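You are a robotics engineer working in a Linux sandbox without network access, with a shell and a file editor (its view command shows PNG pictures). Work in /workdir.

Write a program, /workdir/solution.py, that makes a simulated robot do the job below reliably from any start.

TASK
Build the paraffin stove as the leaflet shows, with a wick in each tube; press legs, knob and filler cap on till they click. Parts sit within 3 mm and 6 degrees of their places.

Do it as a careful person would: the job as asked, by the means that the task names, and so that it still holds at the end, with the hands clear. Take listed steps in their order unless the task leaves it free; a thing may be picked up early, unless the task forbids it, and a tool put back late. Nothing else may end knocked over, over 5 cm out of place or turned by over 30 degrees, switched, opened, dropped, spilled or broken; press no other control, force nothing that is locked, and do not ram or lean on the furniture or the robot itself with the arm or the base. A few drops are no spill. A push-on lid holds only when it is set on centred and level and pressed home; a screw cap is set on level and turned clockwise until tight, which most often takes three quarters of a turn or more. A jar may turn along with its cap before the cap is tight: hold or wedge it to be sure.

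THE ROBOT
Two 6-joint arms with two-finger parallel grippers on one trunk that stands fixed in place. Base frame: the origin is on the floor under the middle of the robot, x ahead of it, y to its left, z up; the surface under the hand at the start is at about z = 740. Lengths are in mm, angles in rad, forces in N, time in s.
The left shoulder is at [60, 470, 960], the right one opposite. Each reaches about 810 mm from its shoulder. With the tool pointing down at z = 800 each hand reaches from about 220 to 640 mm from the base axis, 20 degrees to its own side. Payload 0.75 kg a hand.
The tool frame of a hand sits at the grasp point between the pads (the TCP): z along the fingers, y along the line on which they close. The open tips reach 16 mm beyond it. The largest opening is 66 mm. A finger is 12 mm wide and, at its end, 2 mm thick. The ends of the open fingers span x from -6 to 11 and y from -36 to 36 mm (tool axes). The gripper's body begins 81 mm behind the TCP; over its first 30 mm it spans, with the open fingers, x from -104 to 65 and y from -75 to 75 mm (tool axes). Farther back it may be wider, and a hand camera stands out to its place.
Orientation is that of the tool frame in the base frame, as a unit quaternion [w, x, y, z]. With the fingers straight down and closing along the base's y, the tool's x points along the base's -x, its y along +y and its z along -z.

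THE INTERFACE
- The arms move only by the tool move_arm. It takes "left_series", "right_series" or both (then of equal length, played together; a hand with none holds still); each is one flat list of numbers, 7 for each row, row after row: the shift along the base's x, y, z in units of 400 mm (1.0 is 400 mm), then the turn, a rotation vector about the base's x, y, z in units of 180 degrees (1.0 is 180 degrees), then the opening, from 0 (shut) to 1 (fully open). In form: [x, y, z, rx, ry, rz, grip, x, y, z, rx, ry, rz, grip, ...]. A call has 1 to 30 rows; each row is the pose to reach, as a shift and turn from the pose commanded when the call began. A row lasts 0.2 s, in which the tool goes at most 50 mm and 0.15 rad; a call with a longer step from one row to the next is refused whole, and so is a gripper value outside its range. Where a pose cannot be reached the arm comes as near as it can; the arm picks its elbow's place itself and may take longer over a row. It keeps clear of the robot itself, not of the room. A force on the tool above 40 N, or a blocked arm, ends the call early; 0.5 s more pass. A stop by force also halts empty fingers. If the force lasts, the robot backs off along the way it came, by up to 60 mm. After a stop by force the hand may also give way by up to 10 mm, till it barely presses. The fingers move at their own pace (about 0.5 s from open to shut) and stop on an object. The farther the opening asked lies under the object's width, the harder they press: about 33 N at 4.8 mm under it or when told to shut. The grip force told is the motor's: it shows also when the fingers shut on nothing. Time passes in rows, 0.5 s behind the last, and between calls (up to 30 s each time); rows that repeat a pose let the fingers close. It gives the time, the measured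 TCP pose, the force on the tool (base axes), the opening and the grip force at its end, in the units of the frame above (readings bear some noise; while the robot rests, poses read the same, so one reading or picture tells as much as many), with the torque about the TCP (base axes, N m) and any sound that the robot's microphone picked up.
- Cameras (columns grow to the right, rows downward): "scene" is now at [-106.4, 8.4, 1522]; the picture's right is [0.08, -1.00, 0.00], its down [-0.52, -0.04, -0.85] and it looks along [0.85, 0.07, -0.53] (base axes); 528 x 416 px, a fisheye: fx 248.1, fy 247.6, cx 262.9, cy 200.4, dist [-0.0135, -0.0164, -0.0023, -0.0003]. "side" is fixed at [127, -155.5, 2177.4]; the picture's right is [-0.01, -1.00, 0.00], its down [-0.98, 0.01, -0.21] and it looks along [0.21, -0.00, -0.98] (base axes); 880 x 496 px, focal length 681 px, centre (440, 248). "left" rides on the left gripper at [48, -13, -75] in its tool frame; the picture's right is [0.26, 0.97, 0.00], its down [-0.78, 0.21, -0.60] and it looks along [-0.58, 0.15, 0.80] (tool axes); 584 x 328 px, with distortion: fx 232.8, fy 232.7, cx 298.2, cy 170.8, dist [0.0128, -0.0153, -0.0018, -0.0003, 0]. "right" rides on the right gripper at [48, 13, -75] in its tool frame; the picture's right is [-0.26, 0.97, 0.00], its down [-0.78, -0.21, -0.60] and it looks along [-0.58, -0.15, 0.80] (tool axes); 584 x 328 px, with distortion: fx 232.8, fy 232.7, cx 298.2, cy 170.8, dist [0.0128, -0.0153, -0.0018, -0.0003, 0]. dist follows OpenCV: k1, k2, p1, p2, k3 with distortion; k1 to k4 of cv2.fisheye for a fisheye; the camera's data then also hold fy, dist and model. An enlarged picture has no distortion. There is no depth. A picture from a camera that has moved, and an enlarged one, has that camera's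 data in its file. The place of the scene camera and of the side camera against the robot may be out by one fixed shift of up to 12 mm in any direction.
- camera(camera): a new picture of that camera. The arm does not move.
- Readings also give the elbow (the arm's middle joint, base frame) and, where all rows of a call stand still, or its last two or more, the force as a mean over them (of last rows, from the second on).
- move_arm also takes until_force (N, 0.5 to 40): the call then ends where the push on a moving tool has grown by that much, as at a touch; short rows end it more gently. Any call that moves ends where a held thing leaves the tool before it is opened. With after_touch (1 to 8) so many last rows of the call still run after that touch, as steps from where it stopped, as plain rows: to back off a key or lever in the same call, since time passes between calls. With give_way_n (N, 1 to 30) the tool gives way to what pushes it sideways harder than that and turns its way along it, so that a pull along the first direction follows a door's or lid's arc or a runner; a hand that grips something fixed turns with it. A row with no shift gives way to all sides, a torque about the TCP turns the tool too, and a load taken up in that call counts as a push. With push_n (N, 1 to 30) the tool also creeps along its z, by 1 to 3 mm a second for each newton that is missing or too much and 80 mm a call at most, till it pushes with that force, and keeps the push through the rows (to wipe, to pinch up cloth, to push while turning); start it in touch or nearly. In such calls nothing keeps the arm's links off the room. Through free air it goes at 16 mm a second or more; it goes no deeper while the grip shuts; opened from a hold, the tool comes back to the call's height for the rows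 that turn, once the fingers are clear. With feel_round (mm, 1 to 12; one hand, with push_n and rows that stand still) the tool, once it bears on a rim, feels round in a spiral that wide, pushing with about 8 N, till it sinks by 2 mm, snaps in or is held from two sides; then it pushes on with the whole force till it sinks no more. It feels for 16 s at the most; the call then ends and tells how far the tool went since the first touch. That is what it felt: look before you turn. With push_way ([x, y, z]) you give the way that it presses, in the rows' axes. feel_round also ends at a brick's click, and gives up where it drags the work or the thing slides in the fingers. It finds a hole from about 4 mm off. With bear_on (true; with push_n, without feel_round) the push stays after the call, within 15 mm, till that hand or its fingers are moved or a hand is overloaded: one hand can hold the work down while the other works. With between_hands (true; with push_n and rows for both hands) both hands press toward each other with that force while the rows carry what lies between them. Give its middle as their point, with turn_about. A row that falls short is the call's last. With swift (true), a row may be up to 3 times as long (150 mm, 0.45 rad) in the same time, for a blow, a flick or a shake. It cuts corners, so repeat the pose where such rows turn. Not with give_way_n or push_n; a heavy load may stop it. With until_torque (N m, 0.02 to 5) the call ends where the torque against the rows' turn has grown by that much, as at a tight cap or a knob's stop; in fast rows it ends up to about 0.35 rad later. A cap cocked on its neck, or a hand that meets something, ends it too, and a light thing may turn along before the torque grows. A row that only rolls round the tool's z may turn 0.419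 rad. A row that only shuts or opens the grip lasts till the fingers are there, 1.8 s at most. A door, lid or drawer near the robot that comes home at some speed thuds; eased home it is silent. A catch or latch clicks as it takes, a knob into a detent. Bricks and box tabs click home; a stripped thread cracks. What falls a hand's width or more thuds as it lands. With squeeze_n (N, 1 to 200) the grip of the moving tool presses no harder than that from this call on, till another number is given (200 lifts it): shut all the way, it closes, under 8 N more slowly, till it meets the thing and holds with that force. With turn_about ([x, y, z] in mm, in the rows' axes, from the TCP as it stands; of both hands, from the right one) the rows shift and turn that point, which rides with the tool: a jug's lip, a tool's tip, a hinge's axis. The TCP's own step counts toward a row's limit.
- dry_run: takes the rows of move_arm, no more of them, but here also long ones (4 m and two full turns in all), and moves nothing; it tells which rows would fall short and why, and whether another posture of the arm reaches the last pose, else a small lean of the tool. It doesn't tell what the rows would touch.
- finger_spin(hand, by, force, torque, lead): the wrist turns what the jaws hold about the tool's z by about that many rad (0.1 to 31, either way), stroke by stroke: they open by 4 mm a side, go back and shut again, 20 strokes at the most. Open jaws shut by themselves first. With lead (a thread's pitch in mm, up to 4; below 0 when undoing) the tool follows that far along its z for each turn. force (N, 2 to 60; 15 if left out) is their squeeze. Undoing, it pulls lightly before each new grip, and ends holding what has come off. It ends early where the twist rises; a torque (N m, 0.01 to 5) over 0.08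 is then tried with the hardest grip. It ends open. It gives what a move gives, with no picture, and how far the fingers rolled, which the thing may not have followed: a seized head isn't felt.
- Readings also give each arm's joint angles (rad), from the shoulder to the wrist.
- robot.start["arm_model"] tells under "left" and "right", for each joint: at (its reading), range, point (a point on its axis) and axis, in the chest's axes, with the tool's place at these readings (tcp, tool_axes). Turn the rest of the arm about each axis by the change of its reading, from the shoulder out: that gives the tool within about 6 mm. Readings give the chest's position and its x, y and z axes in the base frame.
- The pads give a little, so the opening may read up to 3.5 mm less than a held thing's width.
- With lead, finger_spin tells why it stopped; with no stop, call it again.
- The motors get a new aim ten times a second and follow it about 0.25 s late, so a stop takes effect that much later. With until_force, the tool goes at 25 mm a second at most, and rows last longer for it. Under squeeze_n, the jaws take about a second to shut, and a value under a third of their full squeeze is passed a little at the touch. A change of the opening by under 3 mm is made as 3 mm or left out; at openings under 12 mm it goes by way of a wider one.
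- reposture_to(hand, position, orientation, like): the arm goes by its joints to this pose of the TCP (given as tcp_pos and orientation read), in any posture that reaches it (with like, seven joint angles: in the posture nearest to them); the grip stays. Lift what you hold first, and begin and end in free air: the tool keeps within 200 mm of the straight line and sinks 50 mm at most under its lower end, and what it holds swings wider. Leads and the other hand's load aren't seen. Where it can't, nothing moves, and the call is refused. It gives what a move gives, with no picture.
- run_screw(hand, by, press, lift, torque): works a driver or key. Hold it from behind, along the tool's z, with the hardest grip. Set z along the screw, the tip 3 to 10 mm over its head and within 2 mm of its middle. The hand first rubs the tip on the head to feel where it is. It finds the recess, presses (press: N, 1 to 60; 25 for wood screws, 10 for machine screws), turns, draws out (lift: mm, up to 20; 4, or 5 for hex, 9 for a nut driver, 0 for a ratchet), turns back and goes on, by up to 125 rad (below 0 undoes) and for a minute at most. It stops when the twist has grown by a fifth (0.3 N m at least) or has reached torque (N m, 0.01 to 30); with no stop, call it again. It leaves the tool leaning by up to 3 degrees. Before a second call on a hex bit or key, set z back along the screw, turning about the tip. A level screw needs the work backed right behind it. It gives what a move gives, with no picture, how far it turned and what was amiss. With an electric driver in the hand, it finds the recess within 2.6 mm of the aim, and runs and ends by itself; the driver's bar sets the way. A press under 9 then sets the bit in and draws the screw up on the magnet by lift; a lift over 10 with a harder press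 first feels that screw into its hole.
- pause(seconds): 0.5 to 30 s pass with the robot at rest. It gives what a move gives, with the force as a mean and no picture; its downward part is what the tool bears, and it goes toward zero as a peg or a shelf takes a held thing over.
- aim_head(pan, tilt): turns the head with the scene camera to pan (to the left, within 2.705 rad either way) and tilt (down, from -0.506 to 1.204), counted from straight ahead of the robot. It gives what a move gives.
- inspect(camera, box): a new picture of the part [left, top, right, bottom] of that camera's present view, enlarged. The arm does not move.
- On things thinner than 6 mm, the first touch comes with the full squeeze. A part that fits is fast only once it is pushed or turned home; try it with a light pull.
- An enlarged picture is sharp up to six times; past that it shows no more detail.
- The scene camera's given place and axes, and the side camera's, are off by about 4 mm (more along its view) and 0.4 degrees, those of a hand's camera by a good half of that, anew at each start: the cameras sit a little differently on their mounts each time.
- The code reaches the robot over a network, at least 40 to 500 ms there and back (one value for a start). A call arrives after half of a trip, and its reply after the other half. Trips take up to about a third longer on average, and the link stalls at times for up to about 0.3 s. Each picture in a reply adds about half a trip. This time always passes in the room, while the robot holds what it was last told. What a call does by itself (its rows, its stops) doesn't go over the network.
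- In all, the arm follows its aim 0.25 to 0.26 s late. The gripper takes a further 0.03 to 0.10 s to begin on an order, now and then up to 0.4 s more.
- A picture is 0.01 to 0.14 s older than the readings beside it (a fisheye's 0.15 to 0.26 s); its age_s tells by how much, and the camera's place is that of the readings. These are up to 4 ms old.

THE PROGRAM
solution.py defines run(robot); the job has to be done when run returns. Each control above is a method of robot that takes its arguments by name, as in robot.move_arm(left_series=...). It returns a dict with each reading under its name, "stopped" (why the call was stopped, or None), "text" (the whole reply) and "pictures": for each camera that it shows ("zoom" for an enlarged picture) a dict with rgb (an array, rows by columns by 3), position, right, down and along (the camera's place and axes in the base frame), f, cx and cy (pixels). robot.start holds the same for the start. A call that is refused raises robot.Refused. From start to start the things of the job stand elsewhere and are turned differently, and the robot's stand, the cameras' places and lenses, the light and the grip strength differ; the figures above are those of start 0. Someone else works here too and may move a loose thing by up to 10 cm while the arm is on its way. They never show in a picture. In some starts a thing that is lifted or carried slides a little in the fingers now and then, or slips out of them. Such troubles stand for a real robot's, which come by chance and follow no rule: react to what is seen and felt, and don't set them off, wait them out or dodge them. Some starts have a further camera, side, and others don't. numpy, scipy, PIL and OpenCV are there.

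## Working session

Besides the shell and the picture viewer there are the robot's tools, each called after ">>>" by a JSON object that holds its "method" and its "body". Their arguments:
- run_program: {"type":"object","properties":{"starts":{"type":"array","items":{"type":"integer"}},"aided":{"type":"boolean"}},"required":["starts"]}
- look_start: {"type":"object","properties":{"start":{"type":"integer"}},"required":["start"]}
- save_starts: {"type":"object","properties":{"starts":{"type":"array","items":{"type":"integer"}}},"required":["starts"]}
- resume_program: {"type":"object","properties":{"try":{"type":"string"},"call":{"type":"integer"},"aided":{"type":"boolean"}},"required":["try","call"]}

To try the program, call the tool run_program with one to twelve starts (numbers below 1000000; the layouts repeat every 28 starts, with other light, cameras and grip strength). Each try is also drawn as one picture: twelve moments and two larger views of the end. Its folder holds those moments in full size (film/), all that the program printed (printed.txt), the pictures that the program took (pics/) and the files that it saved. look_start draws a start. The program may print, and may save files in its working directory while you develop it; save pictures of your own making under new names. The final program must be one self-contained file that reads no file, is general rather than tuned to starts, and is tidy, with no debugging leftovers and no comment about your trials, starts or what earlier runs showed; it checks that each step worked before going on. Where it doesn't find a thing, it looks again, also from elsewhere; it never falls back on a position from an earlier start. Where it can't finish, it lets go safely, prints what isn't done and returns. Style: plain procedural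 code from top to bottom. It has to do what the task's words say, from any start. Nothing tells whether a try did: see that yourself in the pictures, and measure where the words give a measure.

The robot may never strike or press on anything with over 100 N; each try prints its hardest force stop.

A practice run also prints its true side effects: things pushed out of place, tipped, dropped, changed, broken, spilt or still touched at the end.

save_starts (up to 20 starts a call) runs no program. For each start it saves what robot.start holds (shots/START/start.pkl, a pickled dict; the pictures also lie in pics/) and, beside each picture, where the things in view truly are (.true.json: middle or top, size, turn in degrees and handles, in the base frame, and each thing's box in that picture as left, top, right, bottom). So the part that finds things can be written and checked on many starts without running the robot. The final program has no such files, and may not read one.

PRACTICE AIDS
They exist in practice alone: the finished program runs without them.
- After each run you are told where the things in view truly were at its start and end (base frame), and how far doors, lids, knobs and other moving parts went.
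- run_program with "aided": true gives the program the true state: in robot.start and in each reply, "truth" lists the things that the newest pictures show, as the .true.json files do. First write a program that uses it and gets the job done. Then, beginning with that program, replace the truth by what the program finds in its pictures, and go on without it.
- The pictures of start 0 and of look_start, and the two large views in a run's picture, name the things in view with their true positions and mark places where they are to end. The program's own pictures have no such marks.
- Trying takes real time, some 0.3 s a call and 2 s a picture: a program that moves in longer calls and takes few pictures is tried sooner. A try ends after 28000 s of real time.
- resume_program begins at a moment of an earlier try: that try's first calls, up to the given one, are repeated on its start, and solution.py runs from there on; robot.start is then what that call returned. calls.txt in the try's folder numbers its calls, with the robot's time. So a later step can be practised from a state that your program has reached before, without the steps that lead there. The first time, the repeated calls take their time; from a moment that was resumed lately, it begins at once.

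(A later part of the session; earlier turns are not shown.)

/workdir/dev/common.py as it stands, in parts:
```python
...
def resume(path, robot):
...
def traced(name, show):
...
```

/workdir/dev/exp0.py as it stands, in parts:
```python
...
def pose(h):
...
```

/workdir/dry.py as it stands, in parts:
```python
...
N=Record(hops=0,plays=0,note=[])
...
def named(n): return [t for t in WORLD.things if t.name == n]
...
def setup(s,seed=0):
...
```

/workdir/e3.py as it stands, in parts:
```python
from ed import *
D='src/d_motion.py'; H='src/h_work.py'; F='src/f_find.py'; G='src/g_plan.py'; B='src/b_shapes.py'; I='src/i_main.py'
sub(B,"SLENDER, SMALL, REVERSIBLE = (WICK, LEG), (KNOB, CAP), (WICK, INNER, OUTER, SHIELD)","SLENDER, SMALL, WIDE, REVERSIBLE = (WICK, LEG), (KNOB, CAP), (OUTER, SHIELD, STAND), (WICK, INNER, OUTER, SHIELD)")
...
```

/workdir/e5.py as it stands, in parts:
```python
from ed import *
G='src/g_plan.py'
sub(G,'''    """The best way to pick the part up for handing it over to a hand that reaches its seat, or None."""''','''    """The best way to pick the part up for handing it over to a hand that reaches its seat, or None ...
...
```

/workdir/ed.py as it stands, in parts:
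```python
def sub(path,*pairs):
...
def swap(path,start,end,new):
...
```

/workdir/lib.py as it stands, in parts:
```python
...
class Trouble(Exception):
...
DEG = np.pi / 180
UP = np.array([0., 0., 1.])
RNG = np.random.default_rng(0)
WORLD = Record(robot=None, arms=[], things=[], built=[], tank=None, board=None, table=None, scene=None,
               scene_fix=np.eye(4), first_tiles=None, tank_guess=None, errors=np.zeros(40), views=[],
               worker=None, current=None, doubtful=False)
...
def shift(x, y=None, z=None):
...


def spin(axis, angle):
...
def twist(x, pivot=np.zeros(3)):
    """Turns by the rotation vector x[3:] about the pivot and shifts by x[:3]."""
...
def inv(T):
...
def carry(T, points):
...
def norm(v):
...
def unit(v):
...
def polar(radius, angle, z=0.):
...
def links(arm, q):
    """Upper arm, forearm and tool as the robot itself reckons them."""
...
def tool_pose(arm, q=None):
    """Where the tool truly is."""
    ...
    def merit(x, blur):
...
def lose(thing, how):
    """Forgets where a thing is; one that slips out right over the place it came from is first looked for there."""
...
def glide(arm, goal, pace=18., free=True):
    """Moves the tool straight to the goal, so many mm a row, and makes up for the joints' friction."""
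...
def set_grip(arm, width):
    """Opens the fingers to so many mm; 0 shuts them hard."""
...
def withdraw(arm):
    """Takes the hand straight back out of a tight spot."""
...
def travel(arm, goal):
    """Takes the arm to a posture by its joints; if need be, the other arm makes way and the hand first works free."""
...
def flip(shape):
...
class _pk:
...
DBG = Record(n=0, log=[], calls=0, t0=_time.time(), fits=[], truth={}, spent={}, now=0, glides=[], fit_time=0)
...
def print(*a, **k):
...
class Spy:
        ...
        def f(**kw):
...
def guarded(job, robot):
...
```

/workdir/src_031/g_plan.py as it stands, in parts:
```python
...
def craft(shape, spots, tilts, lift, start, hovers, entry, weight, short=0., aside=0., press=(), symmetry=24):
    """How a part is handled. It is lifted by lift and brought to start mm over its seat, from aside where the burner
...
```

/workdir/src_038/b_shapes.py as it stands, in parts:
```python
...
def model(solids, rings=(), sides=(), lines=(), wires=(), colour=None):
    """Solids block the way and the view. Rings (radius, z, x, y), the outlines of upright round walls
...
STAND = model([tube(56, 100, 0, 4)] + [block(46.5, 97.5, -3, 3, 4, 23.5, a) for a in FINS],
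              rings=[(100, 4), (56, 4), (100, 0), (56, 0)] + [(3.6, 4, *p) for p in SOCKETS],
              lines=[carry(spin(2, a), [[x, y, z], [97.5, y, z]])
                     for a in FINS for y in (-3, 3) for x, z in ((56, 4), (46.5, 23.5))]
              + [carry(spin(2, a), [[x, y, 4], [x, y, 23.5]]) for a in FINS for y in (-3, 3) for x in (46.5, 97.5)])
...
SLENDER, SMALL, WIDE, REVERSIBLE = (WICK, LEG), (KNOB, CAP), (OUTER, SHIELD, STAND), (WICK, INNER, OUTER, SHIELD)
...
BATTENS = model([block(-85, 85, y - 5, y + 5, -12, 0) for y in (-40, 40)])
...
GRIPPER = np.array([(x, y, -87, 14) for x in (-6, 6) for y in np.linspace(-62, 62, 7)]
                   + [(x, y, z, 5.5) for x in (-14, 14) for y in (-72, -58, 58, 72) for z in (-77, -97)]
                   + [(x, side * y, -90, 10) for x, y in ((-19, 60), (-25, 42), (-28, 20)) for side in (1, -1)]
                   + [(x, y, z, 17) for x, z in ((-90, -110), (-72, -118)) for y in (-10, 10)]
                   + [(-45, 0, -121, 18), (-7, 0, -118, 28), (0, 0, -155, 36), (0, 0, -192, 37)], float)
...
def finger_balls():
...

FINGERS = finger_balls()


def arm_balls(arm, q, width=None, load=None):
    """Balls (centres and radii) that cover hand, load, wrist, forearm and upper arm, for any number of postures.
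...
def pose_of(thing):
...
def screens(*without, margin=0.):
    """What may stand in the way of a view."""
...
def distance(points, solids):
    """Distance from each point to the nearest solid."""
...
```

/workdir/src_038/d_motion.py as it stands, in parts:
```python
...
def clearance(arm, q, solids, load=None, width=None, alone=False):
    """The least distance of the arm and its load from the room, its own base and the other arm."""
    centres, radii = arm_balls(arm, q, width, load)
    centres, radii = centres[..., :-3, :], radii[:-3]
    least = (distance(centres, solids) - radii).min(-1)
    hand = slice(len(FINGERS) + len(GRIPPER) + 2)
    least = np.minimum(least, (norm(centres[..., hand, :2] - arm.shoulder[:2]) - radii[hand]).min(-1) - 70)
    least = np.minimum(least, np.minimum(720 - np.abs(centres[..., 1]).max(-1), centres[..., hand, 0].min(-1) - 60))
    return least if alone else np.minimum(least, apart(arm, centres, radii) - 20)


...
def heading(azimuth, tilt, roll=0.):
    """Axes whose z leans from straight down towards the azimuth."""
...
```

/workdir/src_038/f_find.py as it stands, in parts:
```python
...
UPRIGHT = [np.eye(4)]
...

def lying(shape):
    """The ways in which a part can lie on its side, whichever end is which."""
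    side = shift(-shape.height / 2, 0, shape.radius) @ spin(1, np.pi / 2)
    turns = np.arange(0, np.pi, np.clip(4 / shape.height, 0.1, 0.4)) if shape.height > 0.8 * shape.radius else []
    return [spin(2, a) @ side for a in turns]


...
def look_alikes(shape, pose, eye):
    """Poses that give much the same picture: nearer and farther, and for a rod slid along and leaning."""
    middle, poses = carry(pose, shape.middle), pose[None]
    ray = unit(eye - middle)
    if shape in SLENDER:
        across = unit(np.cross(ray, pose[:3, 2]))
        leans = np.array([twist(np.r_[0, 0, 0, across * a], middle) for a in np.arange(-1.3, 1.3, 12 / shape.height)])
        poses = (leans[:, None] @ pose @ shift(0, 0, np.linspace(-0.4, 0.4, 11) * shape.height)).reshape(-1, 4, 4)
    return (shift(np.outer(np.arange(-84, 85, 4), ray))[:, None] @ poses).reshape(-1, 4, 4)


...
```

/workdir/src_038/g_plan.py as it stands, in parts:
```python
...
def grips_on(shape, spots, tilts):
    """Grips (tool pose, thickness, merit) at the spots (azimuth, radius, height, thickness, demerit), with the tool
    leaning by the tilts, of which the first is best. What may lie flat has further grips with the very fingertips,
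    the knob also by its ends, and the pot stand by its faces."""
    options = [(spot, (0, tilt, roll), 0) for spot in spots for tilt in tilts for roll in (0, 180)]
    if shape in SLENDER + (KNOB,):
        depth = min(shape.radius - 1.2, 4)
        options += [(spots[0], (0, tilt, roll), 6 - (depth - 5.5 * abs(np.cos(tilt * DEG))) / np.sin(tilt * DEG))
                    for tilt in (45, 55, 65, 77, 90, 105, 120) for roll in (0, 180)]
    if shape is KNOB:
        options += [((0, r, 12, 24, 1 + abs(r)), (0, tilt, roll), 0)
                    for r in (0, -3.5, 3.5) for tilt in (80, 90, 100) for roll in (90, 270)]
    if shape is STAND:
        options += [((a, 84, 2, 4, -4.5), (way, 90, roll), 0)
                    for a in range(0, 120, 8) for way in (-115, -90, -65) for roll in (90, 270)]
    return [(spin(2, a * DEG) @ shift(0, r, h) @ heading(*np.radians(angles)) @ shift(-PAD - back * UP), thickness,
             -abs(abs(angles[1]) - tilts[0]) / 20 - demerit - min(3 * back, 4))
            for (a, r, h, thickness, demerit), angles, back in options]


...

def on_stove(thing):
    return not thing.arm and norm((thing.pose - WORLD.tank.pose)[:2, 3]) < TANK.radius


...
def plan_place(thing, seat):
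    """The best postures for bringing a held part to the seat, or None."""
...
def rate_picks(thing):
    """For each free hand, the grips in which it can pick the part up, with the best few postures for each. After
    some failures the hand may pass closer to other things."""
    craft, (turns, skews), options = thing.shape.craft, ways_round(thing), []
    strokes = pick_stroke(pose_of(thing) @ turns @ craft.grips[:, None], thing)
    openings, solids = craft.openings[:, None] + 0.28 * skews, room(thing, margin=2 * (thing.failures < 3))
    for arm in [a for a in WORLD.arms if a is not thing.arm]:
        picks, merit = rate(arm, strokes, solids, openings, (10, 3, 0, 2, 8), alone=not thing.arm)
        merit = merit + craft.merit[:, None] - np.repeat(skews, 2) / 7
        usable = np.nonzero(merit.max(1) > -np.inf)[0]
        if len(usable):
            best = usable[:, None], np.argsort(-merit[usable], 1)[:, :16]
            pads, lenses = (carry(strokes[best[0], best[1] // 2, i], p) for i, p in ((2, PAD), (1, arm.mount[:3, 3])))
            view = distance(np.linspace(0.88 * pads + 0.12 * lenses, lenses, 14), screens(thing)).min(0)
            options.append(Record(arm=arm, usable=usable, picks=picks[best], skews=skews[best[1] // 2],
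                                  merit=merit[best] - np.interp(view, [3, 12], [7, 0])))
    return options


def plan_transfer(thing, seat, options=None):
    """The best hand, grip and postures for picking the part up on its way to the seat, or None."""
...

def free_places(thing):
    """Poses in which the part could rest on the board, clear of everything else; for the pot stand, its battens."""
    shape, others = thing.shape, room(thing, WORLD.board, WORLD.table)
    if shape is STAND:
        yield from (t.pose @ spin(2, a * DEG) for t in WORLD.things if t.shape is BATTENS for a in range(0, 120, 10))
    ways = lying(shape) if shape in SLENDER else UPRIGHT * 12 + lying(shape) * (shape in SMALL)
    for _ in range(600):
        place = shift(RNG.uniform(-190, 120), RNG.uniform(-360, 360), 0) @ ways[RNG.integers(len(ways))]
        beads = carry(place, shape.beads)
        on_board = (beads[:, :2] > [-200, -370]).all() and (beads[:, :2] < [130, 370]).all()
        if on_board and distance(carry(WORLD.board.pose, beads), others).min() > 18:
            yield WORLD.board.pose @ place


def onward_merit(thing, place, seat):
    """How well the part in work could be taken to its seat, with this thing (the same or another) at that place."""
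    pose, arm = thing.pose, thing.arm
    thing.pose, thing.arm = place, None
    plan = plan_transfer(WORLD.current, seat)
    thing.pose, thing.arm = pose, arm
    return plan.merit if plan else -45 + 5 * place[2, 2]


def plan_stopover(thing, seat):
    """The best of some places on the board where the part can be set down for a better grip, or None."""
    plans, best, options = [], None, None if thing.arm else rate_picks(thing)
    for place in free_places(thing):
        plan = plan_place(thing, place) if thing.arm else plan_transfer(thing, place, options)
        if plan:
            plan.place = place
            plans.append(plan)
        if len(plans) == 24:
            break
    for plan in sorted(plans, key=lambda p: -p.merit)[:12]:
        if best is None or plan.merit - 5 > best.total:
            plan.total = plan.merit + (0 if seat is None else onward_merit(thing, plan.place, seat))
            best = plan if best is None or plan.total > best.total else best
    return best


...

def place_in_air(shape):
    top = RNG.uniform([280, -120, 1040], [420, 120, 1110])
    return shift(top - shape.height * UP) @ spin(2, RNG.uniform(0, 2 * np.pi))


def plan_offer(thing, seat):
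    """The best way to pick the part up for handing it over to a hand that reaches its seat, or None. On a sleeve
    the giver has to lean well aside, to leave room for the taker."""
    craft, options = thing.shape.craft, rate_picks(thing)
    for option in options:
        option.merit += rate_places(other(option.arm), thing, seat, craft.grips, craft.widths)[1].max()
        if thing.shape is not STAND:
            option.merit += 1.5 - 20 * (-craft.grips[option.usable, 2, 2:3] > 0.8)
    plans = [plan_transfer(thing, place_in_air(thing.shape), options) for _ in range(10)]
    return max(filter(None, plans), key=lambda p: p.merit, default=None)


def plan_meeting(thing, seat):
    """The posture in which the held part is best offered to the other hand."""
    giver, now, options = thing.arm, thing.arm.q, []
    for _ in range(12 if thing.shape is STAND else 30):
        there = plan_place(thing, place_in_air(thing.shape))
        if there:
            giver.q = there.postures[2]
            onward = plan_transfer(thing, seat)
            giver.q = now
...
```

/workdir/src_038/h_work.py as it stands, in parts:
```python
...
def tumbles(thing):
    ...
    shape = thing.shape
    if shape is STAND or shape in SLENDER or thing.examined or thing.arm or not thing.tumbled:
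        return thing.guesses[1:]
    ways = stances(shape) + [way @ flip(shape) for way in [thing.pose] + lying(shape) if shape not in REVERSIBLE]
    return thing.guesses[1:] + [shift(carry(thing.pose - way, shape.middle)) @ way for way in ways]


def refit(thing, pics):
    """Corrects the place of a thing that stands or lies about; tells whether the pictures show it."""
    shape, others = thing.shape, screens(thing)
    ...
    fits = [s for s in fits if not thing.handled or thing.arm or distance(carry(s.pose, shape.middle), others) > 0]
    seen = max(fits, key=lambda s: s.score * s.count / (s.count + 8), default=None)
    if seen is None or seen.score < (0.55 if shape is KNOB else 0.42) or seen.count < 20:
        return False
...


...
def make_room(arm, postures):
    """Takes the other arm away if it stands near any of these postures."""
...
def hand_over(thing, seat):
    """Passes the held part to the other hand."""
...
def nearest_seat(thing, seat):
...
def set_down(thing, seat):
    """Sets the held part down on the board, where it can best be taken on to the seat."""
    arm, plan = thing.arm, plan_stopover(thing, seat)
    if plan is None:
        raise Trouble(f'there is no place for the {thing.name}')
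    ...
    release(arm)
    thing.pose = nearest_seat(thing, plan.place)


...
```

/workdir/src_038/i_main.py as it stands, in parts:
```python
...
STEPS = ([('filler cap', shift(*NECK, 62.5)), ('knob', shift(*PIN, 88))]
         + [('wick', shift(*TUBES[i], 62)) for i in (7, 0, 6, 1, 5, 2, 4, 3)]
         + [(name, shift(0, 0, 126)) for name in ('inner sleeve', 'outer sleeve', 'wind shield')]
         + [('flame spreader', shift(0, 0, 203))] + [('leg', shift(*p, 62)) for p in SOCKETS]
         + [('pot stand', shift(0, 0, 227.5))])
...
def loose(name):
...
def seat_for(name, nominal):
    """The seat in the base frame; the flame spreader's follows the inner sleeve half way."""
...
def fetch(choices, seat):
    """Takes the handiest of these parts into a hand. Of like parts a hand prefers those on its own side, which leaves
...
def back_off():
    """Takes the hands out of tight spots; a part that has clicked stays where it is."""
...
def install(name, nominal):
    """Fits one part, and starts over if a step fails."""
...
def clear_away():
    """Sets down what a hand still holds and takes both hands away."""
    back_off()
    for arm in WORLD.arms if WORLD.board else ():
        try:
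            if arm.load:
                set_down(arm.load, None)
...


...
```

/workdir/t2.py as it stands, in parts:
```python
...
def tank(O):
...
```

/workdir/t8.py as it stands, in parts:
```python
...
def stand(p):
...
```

```bash
cd /workdir && cat > /tmp/p1.py <<'EOF'
from ed import *
sub('f_find.py',
'''def lying(shape):''',
'''def overturns(pose):
    """The poses of the pot stand that have its ring in the same place, but the other side up."""
    return pose @ shift(0, 0, 4) @ spin(0, np.pi) @ spin(2, np.radians(np.arange(0, 120, 10)))


def lying(shape):''',
'''    """Poses that give much the same picture: nearer and farther, and for a rod slid along and leaning."""
    middle, poses = carry(pose, shape.middle), pose[None]
    ray = unit(eye - middle)
''',
'''    """Poses that give much the same picture: nearer and farther, for a rod slid along and leaning, and for the pot
    stand overturned."""
    middle, poses = carry(pose, shape.middle), pose[None]
    ray = unit(eye - middle)
    if shape is STAND:
        poses = np.vstack([poses, overturns(pose)])
''')
sub('g_plan.py',
'''the knob also by its ends, and the pot stand by its faces."""''',
'''the knob also by its ends, and the pot stand by its faces and from its lower side."""''',
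'''for a in range(0, 120, 8) for way in (-115, -90, -65) for roll in (90, 270)]
''',
'''for a in range(0, 120, 8) for way in (-115, -90, -65) for roll in (90, 270)]
        options += [((a, 78, h, 44, abs(tilt) / 10 - 9), (0, np.copysign(180 - abs(tilt), tilt), roll), 0)
                    for a in range(0, 120, 12) for h in (5, 7.5) for tilt in tilts[:7] for roll in (0, 180)]
''',
'''def on_stove(thing):''',
'''def overturned(thing):
    """Whether it is the pot stand and lies on its fins or is held from its lower side."""
    return thing.shape is STAND and (thing.hold[2, 2] if thing.arm else -thing.pose[2, 2]) > 0.4


def on_stove(thing):''',
'''    some failures the hand may pass closer to other things."""''',
'''    some failures the hand may pass closer to other things. A grip by its faces cannot turn the pot stand over."""''',
'''        usable = np.nonzero(''',
'''        merit[overturned(thing) & (craft.widths < 10)] = -np.inf
        usable = np.nonzero(''',
'''def place_in_air(shape):
    top = RNG.uniform([280, -120, 1040], [420, 120, 1110])
    return shift(top - shape.height * UP) @ spin(2, RNG.uniform(0, 2 * np.pi))
''',
'''def place_in_air(thing):
    """Some pose between the hands: upright, but on edge for an overturned pot stand."""
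    top = RNG.uniform([280, -120, 1040], [420, 120, 1110])
    lean = RNG.choice([-1, 1]) * RNG.uniform(70, 110) * DEG if overturned(thing) else 0
    return shift(top - thing.shape.height * UP) @ spin(0, lean) @ spin(2, RNG.uniform(0, 2 * np.pi))
''',
'''plans = [plan_transfer(thing, place_in_air(thing.shape), options) for _ in range(10)]''',
'''plans = [plan_transfer(thing, place_in_air(thing), options) for _ in range(10)]''',
'''    for _ in range(12 if thing.shape is STAND else 30):
        there = plan_place(thing, place_in_air(thing.shape))''',
'''    for _ in range(12 if thing.shape is STAND and not overturned(thing) else 30):
        there = plan_place(thing, place_in_air(thing))''',
'''def plan_stopover(thing, seat):''',
'''def plan_stopover(thing, seat, places=free_places):''',
'''    for place in free_places(thing):
        plan = plan_place''',
'''    for place in places(thing):
        plan = plan_place''')
swap('g_plan.py','def free_places(thing):','def onward_merit',
'''def on_free_board(thing, places):
    """Those of the places, given in the board's frame, in which the part is on it and clear of everything else."""
    others = screens(thing)
    for place in places:
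        beads = carry(place, thing.shape.beads)
        on_board = (beads[:, :2] > [-200, -370]).all() and (beads[:, :2] < [130, 370]).all()
        if on_board and distance(carry(WORLD.board.pose, beads), others).min() > 18:
            yield WORLD.board.pose @ place


def board_spots(count):
    return shift(RNG.uniform([-190, -360, 0], [120, 360, 0], (count, 3)))


def free_places(thing):
    """Poses in which the part could rest on the board; for the pot stand, first of all its battens."""
    shape = thing.shape
    if shape is STAND:
        yield from (t.pose @ spin(2, a * DEG) for t in WORLD.things if t.shape is BATTENS for a in range(0, 120, 10))
    ways = lying(shape) if shape in SLENDER else UPRIGHT * 12 + lying(shape) * (shape in SMALL)
    yield from on_free_board(thing, board_spots(600) @ RNG.choice(ways, 600))


def rough_places(thing):
    """Poses, turned any way, in which the held part or the hand all but touches the board; the lowest come first."""
    arm, shape, count = thing.arm, thing.shape, 5000
    centres, radii = arm_balls(arm, arm.q, min(arm.width + 11, 66))
    places = board_spots(count) @ heading(*RNG.uniform(-np.pi, np.pi, (3, count)))
    hand = carry(places @ inv(pose_of(thing)), centres[HAND_BALLS])[..., 2] - radii[HAND_BALLS] - 3
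    places = shift(0, 0, -np.minimum(hand.min(1), carry(places, shape.beads)[..., 2].min(1))) @ places
    return on_free_board(thing, places[np.argsort(carry(places, shape.middle)[:, 2])])


''')
sub('b_shapes.py','''FINGERS = finger_balls()
''','''FINGERS = finger_balls()
HAND_BALLS = slice(len(FINGERS) + len(GRIPPER) + 2)
''')
sub('d_motion.py','''    hand = slice(len(FINGERS) + len(GRIPPER) + 2)
    least = np.minimum(least, (norm(centres[..., hand, :2] - arm.shoulder[:2]) - radii[hand]).min(-1) - 70)
    least = np.minimum(least, np.minimum(720 - np.abs(centres[..., 1]).max(-1), centres[..., hand, 0].min(-1) - 60))
''','''    hand = centres[..., HAND_BALLS, :]
    least = np.minimum(least, (norm(hand[..., :2] - arm.shoulder[:2]) - radii[HAND_BALLS]).min(-1) - 70)
    least = np.minimum(least, np.minimum(720 - np.abs(centres[..., 1]).max(-1), hand[..., 0].min(-1) - 60))
''')
sub('h_work.py',
'''    if shape is STAND or shape in SLENDER or thing.examined or thing.arm or not thing.tumbled:
        return thing.guesses[1:]
''','''    if shape in SLENDER or thing.examined or thing.arm or not thing.tumbled:
        return thing.guesses[1:]
    if shape is STAND:
        return thing.guesses[1:] + list(overturns(thing.pose))
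''',
'''    """Corrects the place of a thing that stands or lies about; tells whether the pictures show it."""''',
'''    """Corrects the place of a thing that stands or lies about; tells whether the pictures show it. The pot stand's
    ring looks alike from both sides, so there the sum of the edges borne out decides."""''',
'''    seen = max(fits, key=lambda s: s.score * s.count / (s.count + 8), default=None)
''','''    seen = max(fits, default=None,
               key=lambda s: (s.score - 0.35) * s.count if shape is STAND else s.score * s.count / (s.count + 8))
''',
'''    """Sets the held part down on the board, where it can best be taken on to the seat."""
    arm, plan = thing.arm, plan_stopover(thing, seat)
''','''    """Sets the held part down on the board, where it can best be taken on to the seat; with no seat given, any way
    up will do if need be."""
    arm, plan = thing.arm, plan_stopover(thing, seat)
    if plan is None and seat is None:
        plan = plan_stopover(thing, seat, rough_places)
''')
sub('i_main.py',
'''    """Sets down what a hand still holds and takes both hands away."""
    back_off()
    for arm in WORLD.arms if WORLD.board else ():
        try:
''','''    """Sets down what a hand still holds and takes both hands away; each hand gets several goes at it."""
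    for arm in 4 * WORLD.arms if WORLD.board else ():
        back_off()
        try:
''')
EOF
python3 /tmp/p1.py 2>&1 || PYTHONPATH=. python3 /tmp/p1.py; ./build.sh
cat > dry4.py <<'EOF'
# an overturned stand, and giving up with the stand in a hand
import dry,sys,os,time
from dry import *
lib.check_hold=lambda t:None
lib.examine=lambda t:setattr(t,'examined',True)
lib.ATTEMPTS=5
def pick_up(p,f=lib.pick_up):
    f(p); N.note.append(f'w{p.width:.0f}z{p.grip[2,2]:.1f}')
lib.pick_up=pick_up
def built():
    for name,nom in STEPS[:-1]:
        t=loose(name)[0]; t.pose=WORLD.tank.pose@nom; WORLD.built.append(t)
mode=sys.argv[1]
for s in map(int,sys.argv[2:]):
    setup(s); built(); t=named('pot stand')[0]; rng=np.random.default_rng(s); t0=time.time(); N.note=[]
    if mode=='flip':
        for k in range(999):
            P=shift(*(t.pose[:2,3]+rng.normal(0,20+k,2)),752+19.5)@spin(2,rng.uniform(0,7))@shift(0,0,4)@spin(0,np.pi)
            if distance(carry(P,STAND.beads),screens(t)).min()>0 and -150<P[0,3]-WORLD.board.pose[0,3]<60: break
        t.pose=P; t.tumbled=t.handled=True; t.last=P[:3,3]
    if mode in('flip','plain'):
        try: lib.install(*STEPS[-1]); r='ok'
        except Trouble as e: r='FAILED'
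    else:
        WORLD.current=t; seat=seat_for(*STEPS[-1]); d=lib.fetch([t],seat)
        if d and s%2: d(t,seat)
        for b in named('battens'): b.shape=model(BATTENS.solids)
        r='held'
    lib.clear_away()
    print(s,f'{time.time()-t0:.0f}s',r,' '.join(N.note),'HOLDING' if t.arm else carry(inv(WORLD.board.pose)@t.pose,STAND.middle).round(),t.pose[2,2].round(2),flush=True)
EOF
export OMP_NUM_THREADS=1 OPENBLAS_NUM_THREADS=1; (timeout 400 python3 dry4.py flip 0 1 2 3 4 5 6 7 > /tmp/a.txt 2>&1 &  (timeout 200 python3 dry4.py give 0 1 2 3 4 5 6 7; timeout 200 python3 dry4.py plain 0 1 2 3 4 5 6 7) > /tmp/b.txt 2>&1; wait); cat /tmp/a.txt /tmp/b.txt
```

```text
0 24s ok l-2 w44z1.0 r-5 HANDED w44z-1.0 [ -0.   3. 239.] 1.0
1 22s ok l-2 w44z1.0 r-9 HANDED w44z-0.8 [  0.   2. 239.] 1.0
2 15s ok l-2 w44z1.0 r-4 HANDED w44z-1.0 [  1.   3. 239.] 1.0
3 20s ok l-2 w44z1.0 r-5 HANDED w44z-1.0 [  1.   3. 239.] 1.0
4 19s ok l-2 w44z1.0 r-8 HANDED w44z-1.0 [  1.   2. 239.] 1.0
5 20s ok l-2 w44z1.0 r-10 HANDED w44z-0.8 [  1.   3. 239.] 1.0
6 23s ok l-2 w44z1.0 r-8 HANDED w44z-0.9 [  1.   3. 239.] 1.0
7 17s ok l-2 w44z1.0 r-6 HANDED w44z-1.0 [  1.   3. 239.] 1.0
0 2s held l-3 w44z-1.0 STOPOVER [-18. 271. 129.] 0.35
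1 3s held l-1 w44z-1.0 r-1 HANDED w4z0.0 STOPOVER [ -26. -252.   47.] 0.97
2 2s held l-4 w44z-0.9 STOPOVER [ 69. 166. 149.] 0.26
3 3s held l-1 w44z-1.0 r-2 HANDED w4z0.0 STOPOVER [  -0. -247.   70.] 0.8
4 2s held l-1 w44z-1.0 STOPOVER [-48. 309. 147.] 0.14
5 1s held l-7 w44z-1.0 STOPOVER [ 16. 233.  65.] 0.86
6 2s held l-1 w44z-1.0 STOPOVER [-73. 202. 153.] 0.08
7 4s held l-1 w44z-1.0 r-2 HANDED w4z0.0 STOPOVER [  25. -229.   66.] 0.83
0 4s ok l-3 w44z-1.0 r-1 HANDED w4z0.0 [ -0.   3. 239.] 1.0
1 3s ok l-1 w44z-1.0 r-1 HANDED w4z0.0 [  0.   2. 239.] 1.0
2 3s ok l-1 w44z-1.0 r-1 HANDED w4z0.0 [  1.   3. 239.] 1.0
3 3s ok l-1 w44z-1.0 r-1 HANDED w4z0.0 [  1.   3. 239.] 1.0
4 4s ok l-1 w44z-1.0 r-0 HANDED w4z0.0 [  1.   2. 239.] 1.0
5 1s ok l-7 w44z-1.0 [  1.   3. 239.] 1.0
6 3s ok l-1 w44z-1.0 r-0 HANDED w4z0.0 [  1.   3. 239.] 1.0
7 4s ok l-0 w44z-1.0 r-1 HANDED w4z0.0 [  1.   3. 239.] 1.0
```

```bash
cd /workdir && cp src_038/b_shapes.py src_038/d_motion.py src/ && cat > /tmp/p2.py <<'EOF'
from ed import *
swap('g_plan.py','def on_free_board(thing, places):','def onward_merit',
'''def free_places(thing):
    """Poses in which the part could rest on the board, clear of everything else; for the pot stand, its battens."""
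    shape, others = thing.shape, screens(thing)
    ways = lying(shape) if shape in SLENDER else UPRIGHT * 12 + lying(shape) * (shape in SMALL)
    ways = [flip(shape)] if overturned(thing) else ways
    for battens in [t for t in WORLD.things if t.shape is BATTENS and shape is STAND]:
        yield from battens.pose @ ways[0] @ spin(2, np.radians(np.arange(0, 120, 10)))
    for _ in range(600):
        place = shift(RNG.uniform(-190, 120), RNG.uniform(-360, 360), 0) @ ways[RNG.integers(len(ways))]
        beads = carry(place, shape.beads)
        on_board = (beads[:, :2] > [-200, -370]).all() and (beads[:, :2] < [130, 370]).all()
        if on_board and distance(carry(WORLD.board.pose, beads), others).min() > 18:
            yield WORLD.board.pose @ place


''')
sub('g_plan.py','''def plan_stopover(thing, seat, places=free_places):
    """The best of some places on the board where the part can be set down for a better grip, or None."""
''','''def plan_stopover(thing, seat, fall=0):
    """The best of some places on the board, or so many mm over it, where the part can be let go, or None."""
''','''    for place in places(thing):
        plan = plan_place''','''    for place in free_places(thing):
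        place = shift(fall * UP) @ place
        plan = plan_place''')
sub('h_work.py','''    """Sets the held part down on the board, where it can best be taken on to the seat; with no seat given, any way
    up will do if need be."""
    arm, plan = thing.arm, plan_stopover(thing, seat)
    if plan is None and seat is None:
        plan = plan_stopover(thing, seat, rough_places)
''','''    """Sets the held part down on the board, where it can best be taken on to the seat. With no seat given, a part
    that the hand cannot bring right down is let go as low as can be."""
    falls = (0, 6, 14, 25, 45, 70, 90) if seat is None else (0,)
    arm, plan = thing.arm, next(filter(None, (plan_stopover(thing, seat, fall) for fall in falls)), None)
''','''    thing.pose = nearest_seat(thing, plan.place)
''','''    thing.pose = nearest_seat(thing, plan.place)
''')
EOF
PYTHONPATH=. python3 /tmp/p2.py; ./build.sh
python3 - <<'EOF'
s=open('/workdir/dry4.py').read()
s=s.replace("if mode=='flip':","if mode in('flip','giveflip'):").replace("        for b in named('battens'): b.shape=model(BATTENS.solids)\n","        if s%4==0: t.hold=shift(0,0,-6)@t.hold\n")
open('/workdir/dry4.py','w').write(s)
EOF
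export OMP_NUM_THREADS=1 OPENBLAS_NUM_THREADS=1; (timeout 400 python3 dry4.py giveflip 0 1 2 3 4 6 8 > /tmp/a.txt 2>&1 &  (timeout 300 python3 dry4.py give 0 1 2 3 4 5 6 7 8 12) > /tmp/b.txt 2>&1; wait); cat /tmp/a.txt /tmp/b.txt
```

```text
0 4s held l-2 w44z1.0 STOPOVER [ 27. 257.  22.] -1.0
1 23s held l-2 w44z1.0 r-9 HANDED w44z-0.8 STOPOVER [ -96. -263.   26.] 1.0
2 4s held l-2 w44z1.0 STOPOVER [ 28. 258.  23.] -1.0
3 15s held l-1 w44z1.0 r-4 HANDED w44z-1.0 STOPOVER [ -26. -257.   26.] 1.0
4 2s held l-1 w44z1.0 STOPOVER [ 26. 258.  23.] -1.0
6 3s held l-1 w44z1.0 STOPOVER [ 28. 258.  23.] -1.0
8 3s held l-2 w44z1.0 STOPOVER [ 28. 258.  23.] -1.0
0 2s held l-3 w44z-1.0 STOPOVER [ 27. 257.  28.] 1.0
1 3s held l-2 w44z-1.0 r-1 HANDED w4z0.0 STOPOVER [ -94. -208.  102.] 1.0
2 1s held l-1 w44z-1.0 STOPOVER [ 28. 258.  23.] 1.0
3 4s held l-0 w44z-1.0 r-1 HANDED w4z0.0 STOPOVER [while clearing away: there is no place for the pot stand] STOPOVER [while clearing away: there is no place for the pot stand] STOPOVER [while clearing away: there is no place for the pot stand] STOPOVER [while clearing away: there is no place for the pot stand] HOLDING 1.0
4 1s held l-1 w44z-1.0 STOPOVER [ 26. 258.  29.] 1.0
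5 0s held l-7 w44z-1.0 STOPOVER [ 28. 258.  23.] 1.0
6 1s held l-1 w44z-1.0 STOPOVER [ 28. 258.  23.] 1.0
7 4s held l-0 w44z-1.0 r-1 HANDED w4z0.0 STOPOVER [  23. -235.  102.] 1.0
8 1s held l-1 w44z-1.0 STOPOVER [ 28. 258.  29.] 1.0
12 1s held l-1 w44z-1.0 STOPOVER [ 28. 258.  29.] 1.0
```

```bash
cd /workdir && cat > /tmp/p3.py <<'EOF'
from ed import *
sub('g_plan.py','''    """The best of some places on the board, or so many mm over it, where the part can be let go, or None."""
''','''    """The best of some places on the board where the part can be let go, or None. Where it may fall so many mm, it
    is held aslant, which brings one edge of a wide part down to the board."""
''','''        place = shift(fall * UP) @ place
''','''        if fall:
            way, turn = RNG.uniform(0, 2 * np.pi, 2)
            place = twist(np.r_[fall * UP, polar(fall / 110, way)], place[:3, 3]) @ place @ spin(2, turn)
''')
sub('h_work.py','(0, 6, 14, 25, 45, 70, 90)','(0, 6, 14, 25, 35, 50, 70)')
EOF
PYTHONPATH=. python3 /tmp/p3.py; ./build.sh
export OMP_NUM_THREADS=1 OPENBLAS_NUM_THREADS=1; (timeout 400 python3 dry4.py give 9 11 13 15 17 19 21 23 25 27 > /tmp/a.txt 2>&1 &  (timeout 300 python3 dry4.py give 0 1 3 4 7 8 12) > /tmp/b.txt 2>&1; wait); cat /tmp/a.txt /tmp/b.txt
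cat > dev/flip.py <<'EOF'
# practice only: the robot first turns the stand over and leaves it on the board; or gives up with it in a hand
STATES = {}
def run(robot):
    import glob
    def job(robot):
        best = None
        for path in glob.glob('/workdir/runs/036_start*/s17_*.state'):
            W = _pk.load(open(path, 'rb'))
            d = sum(norm(links(a, a.q)[2][:3, 3] - robot.start[a.side + '_tcp_pos']) for a in W.arms)
            if best is None or d < best[0]: best = d, path
        print(best); DBG.calls = int(best[1].split('_')[-1][:-6]); resume(best[1], robot)
        t = WORLD.current = named('pot stand')[0]; seat = seat_for(*STEPS[-1]); start = best[1].split('start')[1][:3]
        if start == '166':
            d = fetch([t], seat); d(t, seat); clear_away(); print('gave up', t.arm, t.pose[:3, 3]); return
        goal = shift(-20, -250, 0) if start != '152' else shift(-60, -230, 0)
        goal = WORLD.board.pose @ goal @ flip(STAND)
        fetch([t], seat)
        global overturned
        true = overturned; overturned = lambda thing: True
        hand_over(t, goal); overturned = true
        print('turned', t.hold[2, 2])
        if start == '140':
            for _ in range(300):
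                plan = plan_place(t, WORLD.board.pose @ shift(-30, 200, 75) @ spin(2, RNG.uniform(0, 7)) @ flip(STAND))
                if plan: break
            print('plan', bool(plan))
        else: plan = None
        plan = plan or plan_place(t, shift(0, 0, 30) @ goal)
        make_room(t.arm, plan.postures); travel(t.arm, plan.postures[0]); arm = t.arm; glide(arm, tool_pose(arm, plan.postures[2]))
        arm.load = None; set_grip(arm, arm.width + 14); arm.load = t
        try: lose(t, 'was let fall')
        except Trouble: pass
        arm.retreat = tool_pose(arm) @ shift(0, 0, -55); withdraw(arm)
        t.hold = None; t.failures = 1
        install(*STEPS[-1]); print('the stove is built'); clear_away()
    guarded(job, robot)
traced('examine', lambda r, t: (t.name, carry(t.pose, t.shape.middle).round(), t.pose[:3, 2]))
traced('search_fallen', lambda r, t, *a: (t.name, *((carry(t.pose, t.shape.middle).round(), t.pose[:3, 2], len(t.guesses)) if r else ('not found',))))
EOF
./build.sh dev/flip.py; for s in 134 140 152 166; do ls runs/036_start$s/s17*; done
```

```text
9 4s held l-0 w44z-1.0 r-1 HANDED w4z0.0 STOPOVER [  11. -225.   46.] 0.95
11 5s held l-1 w44z-1.0 r-0 HANDED w4z0.0 STOPOVER [ -43. -225.   46.] 0.95
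13 3s held l-1 w44z-1.0 r-2 HANDED w4z0.0 STOPOVER [   9. -261.   46.] 0.95
15 4s held l-1 w44z-1.0 r-2 HANDED w4z0.0 STOPOVER [ -59. -262.   36.] 0.97
17 3s held l-1 w44z-1.0 r-1 HANDED w4z0.0 STOPOVER [ -13. -249.   46.] 0.95
19 0s held l-8 w44z-1.0 STOPOVER [ 28. 258.  23.] 1.0
21 0s held l-8 w44z-0.9 STOPOVER [ 27. 257.  23.] 1.0
23 0s held l-7 w44z-0.9 STOPOVER [ 26. 257.  23.] 1.0
25 3s held l-1 w44z-1.0 r-1 HANDED w4z0.0 STOPOVER [ -72. -254.   36.] 0.97
27 0s held l-7 w44z-0.9 STOPOVER [ 25. 256.  24.] 1.0
0 2s held l-3 w44z-1.0 STOPOVER [ 28. 257.  28.] 1.0
1 4s held l-1 w44z-1.0 r-2 HANDED w4z0.0 STOPOVER [   2. -248.   46.] 0.95
3 4s held l-0 w44z-1.0 r-1 HANDED w4z0.0 STOPOVER [ -76. -216.   46.] 0.95
4 1s held l-0 w44z-1.0 STOPOVER [ 27. 257.  29.] 1.0
7 4s held l-0 w44z-1.0 r-1 HANDED w4z0.0 STOPOVER [   0. -233.   46.] 0.95
8 1s held l-2 w44z-1.0 STOPOVER [ 28. 258.  29.] 1.0
12 1s held l-1 w44z-1.0 STOPOVER [ 27. 257.  29.] 1.0
runs/036_start134/s17_660.state
runs/036_start140/s17_670.state
runs/036_start152/s17_695.state
runs/036_start166/s17_730.state
```

>>> {"method": "resume_program", "body": {"try": "036_start152", "call": 695}}

```text
start 152: the program ran to its end; ended at 1220 s after 109 calls; force stops 0; side effects: none; picture: runs/039_start152/film.png
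truly, at the start (base frame, mm): stove tank middle [485.0, -63.0, 819.0], turned -89.0 degrees; glass fibre wick middle [314.0, 267.0, 793.0], turned -89.0 degrees; glass fibre wick middle [315.0, 231.0, 793.0], turned -89.0 degrees; glass fibre wick middle [316.0, 195.0, 793.0], turned -89.0 degrees; glass fibre wick middle [317.0, 159.0, 793.0], turned -89.0 degrees; glass fibre wick middle [359.0, 269.0, 793.0], turned -89.0 degrees; glass fibre wick middle [360.0, 233.0, 793.0], turned -89.0 degrees; glass fibre wick middle [361.0, 197.0, 793.0], turned -89.0 degrees; glass fibre wick middle [362.0, 161.0, 793.0], turned -89.0 degrees; inner sleeve middle [422.0, -240.0, 794.0], turned -89.0 degrees; outer sleeve middle [440.0, -398.0, 797.0], turned 117.0 degrees; wind shield middle [637.0, -292.0, 797.0], turned 82.0 degrees; flame spreader middle [289.0, -279.0, 766.0], turned -64.0 degrees; pot stand middle [506.0, 192.0, 775.0], turned -89.0 degrees; stove leg middle [318.0, 107.0, 840.0], turned -89.0 degrees; stove leg middle [319.0, 67.0, 840.0], turned -89.0 degrees
truly, at the end (base frame, mm): stove tank middle [483.0, -63.0, 819.0], turned -88.0 degrees; glass fibre wick middle [502.0, -99.0, 855.0], turned -74.0 degrees; glass fibre wick middle [472.0, -100.0, 855.0], turned -66.0 degrees; glass fibre wick middle [452.0, -79.0, 855.0], turned -54.0 degrees; glass fibre wick middle [522.0, -77.0, 855.0], turned -112.0 degrees; glass fibre wick middle [521.0, -48.0, 855.0], turned -133.0 degrees; glass fibre wick middle [499.0, -27.0, 855.0], turned -69.0 degrees; glass fibre wick middle [470.0, -29.0, 855.0], turned -76.0 degrees; glass fibre wick middle [449.0, -49.0, 855.0], turned -41.0 degrees; inner sleeve middle [486.0, -62.0, 920.0], turned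 -58.0 degrees; outer sleeve middle [486.0, -62.0, 923.0], turned -178.0 degrees; wind shield middle [644.0, -293.0, 796.0], turned 87.0 degrees; flame spreader middle [486.0, -62.0, 969.0], turned -95.0 degrees; pot stand middle [486.0, -64.0, 991.0], turned 32.0 degrees; stove leg middle [439.0, 11.0, 903.0], turned -68.0 degrees; stove leg middle [445.0, -141.0, 903.0], turned -127.0 degrees
(np.float64(2.5909847694346886), '/workdir/runs/036_start152/s17_695.state')
turned 1.0
the stove is built
```

>>> {"method": "resume_program", "body": {"try": "036_start166", "call": 730}}

```text
start 166: the program ran to its end; ended at 1153 s after 42 calls; force stops 0; side effects: none; picture: runs/040_start166/film.png
truly, at the start (base frame, mm): stove tank middle [530.0, -20.0, 819.0], turned -90.0 degrees; glass fibre wick middle [368.0, 315.0, 793.0], turned -90.0 degrees; glass fibre wick middle [368.0, 279.0, 793.0], turned -90.0 degrees; glass fibre wick middle [368.0, 243.0, 793.0], turned -90.0 degrees; glass fibre wick middle [368.0, 207.0, 793.0], turned -90.0 degrees; glass fibre wick middle [413.0, 315.0, 793.0], turned -90.0 degrees; glass fibre wick middle [413.0, 279.0, 793.0], turned -90.0 degrees; glass fibre wick middle [413.0, 243.0, 793.0], turned -90.0 degrees; glass fibre wick middle [413.0, 207.0, 793.0], turned -90.0 degrees; inner sleeve middle [463.0, -195.0, 794.0], turned -90.0 degrees; outer sleeve middle [361.0, -398.0, 794.0], turned 89.0 degrees; wind shield middle [653.0, -285.0, 798.0], turned 128.0 degrees; flame spreader middle [319.0, -279.0, 763.0], turned -94.0 degrees; pot stand middle [558.0, 235.0, 775.0], turned -90.0 degrees; stove leg middle [368.0, 155.0, 840.0], turned -90.0 degrees; stove leg middle [368.0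, 115.0, 840.0], turned -90.0 degrees
truly, at the end (base frame, mm): stove tank middle [529.0, -20.0, 819.0], turned -90.0 degrees; glass fibre wick middle [567.0, -4.0, 855.0], turned -73.0 degrees; glass fibre wick middle [547.0, 16.0, 855.0], turned -81.0 degrees; glass fibre wick middle [517.0, 15.0, 855.0], turned -84.0 degrees; glass fibre wick middle [497.0, -5.0, 855.0], turned -110.0 degrees; glass fibre wick middle [569.0, -35.0, 855.0], turned -56.0 degrees; glass fibre wick middle [547.0, -55.0, 855.0], turned -63.0 degrees; glass fibre wick middle [518.0, -55.0, 855.0], turned -58.0 degrees; glass fibre wick middle [497.0, -35.0, 855.0], turned -45.0 degrees; inner sleeve middle [532.0, -19.0, 920.0], turned -105.0 degrees; outer sleeve middle [532.0, -21.0, 923.0], turned -178.0 degrees; wind shield middle [532.0, -19.0, 924.0], turned 140.0 degrees; flame spreader middle [533.0, -20.0, 969.0], turned 162.0 degrees; pot stand middle [530.0, -272.0, 763.0], turned -111.0 degrees; stove leg middle [566.0, 177.0, 757.0], turned 87.0 degrees; stove leg middle [489.0, -96.0, 903.0], turned -111.0 degrees
(np.float64(0.5596716360734301), '/workdir/runs/036_start166/s17_730.state')
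gave up None [ 539.93 -255.89  787.5 ]
```

>>> {"method": "resume_program", "body": {"try": "036_start140", "call": 670}}

```text
start 140: the program ran to its end; ended at 1416 s after 281 calls; force stops 0; side effects: st top is still touched; picture: runs/041_start140/film.png
truly, at the start (base frame, mm): stove tank middle [482.0, -171.0, 819.0], turned -90.0 degrees; glass fibre wick middle [320.0, 164.0, 793.0], turned -90.0 degrees; glass fibre wick middle [320.0, 128.0, 793.0], turned -90.0 degrees; glass fibre wick middle [320.0, 92.0, 793.0], turned -90.0 degrees; glass fibre wick middle [320.0, 56.0, 793.0], turned -90.0 degrees; glass fibre wick middle [365.0, 164.0, 793.0], turned -90.0 degrees; glass fibre wick middle [365.0, 128.0, 793.0], turned -90.0 degrees; glass fibre wick middle [365.0, 92.0, 793.0], turned -90.0 degrees; glass fibre wick middle [365.0, 56.0, 793.0], turned -90.0 degrees; inner sleeve middle [415.0, -346.0, 794.0], turned -90.0 degrees; outer sleeve middle [398.0, -492.0, 797.0], turned 93.0 degrees; wind shield middle [579.0, -466.0, 798.0], turned 98.0 degrees; flame spreader middle [325.0, -371.0, 766.0], turned -90.0 degrees; pot stand middle [510.0, 84.0, 775.0], turned -90.0 degrees; stove leg middle [320.0, 4.0, 840.0], turned -90.0 degrees; stove leg middle [320.0, -36.0, 840.0], turned -90.0 degrees
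truly, at the end (base frame, mm): stove tank middle [491.0, -358.0, 857.0], turned 162.0 degrees; glass fibre wick middle [514.0, -617.0, 755.0], turned -66.0 degrees; glass fibre wick middle [496.0, -455.0, 758.0], turned 10.0 degrees; glass fibre wick middle [503.0, -541.0, 767.0], turned 119.0 degrees; glass fibre wick middle [505.0, -484.0, 759.0], turned -169.0 degrees; glass fibre wick middle [474.0, -485.0, 762.0], turned -180.0 degrees; glass fibre wick middle [489.0, -484.0, 758.0], turned -177.0 degrees; glass fibre wick middle [482.0, -481.0, 760.0], turned -177.0 degrees; glass fibre wick middle [511.0, -554.0, 767.0], turned -173.0 degrees; inner sleeve middle [485.0, -601.0, 779.0], turned 119.0 degrees; outer sleeve middle [493.0, -583.0, 800.0], turned -95.0 degrees; wind shield middle [494.0, -515.0, 822.0], turned 177.0 degrees; flame spreader middle [488.0, -652.0, 754.0], turned 169.0 degrees; pot stand middle [392.0, -432.0, 1080.0], turned -175.0 degrees; stove leg middle [411.0, -429.0, 804.0], turned 173.0 degrees; stove leg middle [755.0, -768.0, 745.0], turned -36.0 degrees
(np.float64(1.8169456435528768), '/workdir/runs/036_start140/s17_670.state')
turned 1.0
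plan True
trying again: the pot stand has shifted in the fingers
trying again: the pot stand cannot be made out in the other hand
trying again: the stove is no longer where it was
trying again: the tank was not found
trying again: the tank was not found
trying again: the tank was not found
trying again: the tank was not found
trying again: the tank was not found
trying again: the tank was not found
trying again: the tank was not found
trying again: the tank was not found
 line 2349, in guarded
    try: job(Spy(robot))
         ~~~^^^^^^^^^^^^
  File "solution.py", line 2424, in job
    install(*STEPS[-1]); print('the stove is built'); clear_away()
    ~~~~~~~^^^^^^^^^^^^
  File "solution.py", line 2382, in install
    _install(name, nominal); say('=== DONE', name, len(WORLD.built) - 1, 'time', DBG.now, 'real', _time.time() - DBG.t0); save_state(f's{len(WORLD.built) - 1}_{DBG.calls}')
    ~~~~~~~~^^^^^^^^^^^^^^^
  File "solution.py", line 2239, in install
    raise Trouble(f'the {name} could not be fitted')
<run_path>.Trouble: the pot stand could not be fitted
```

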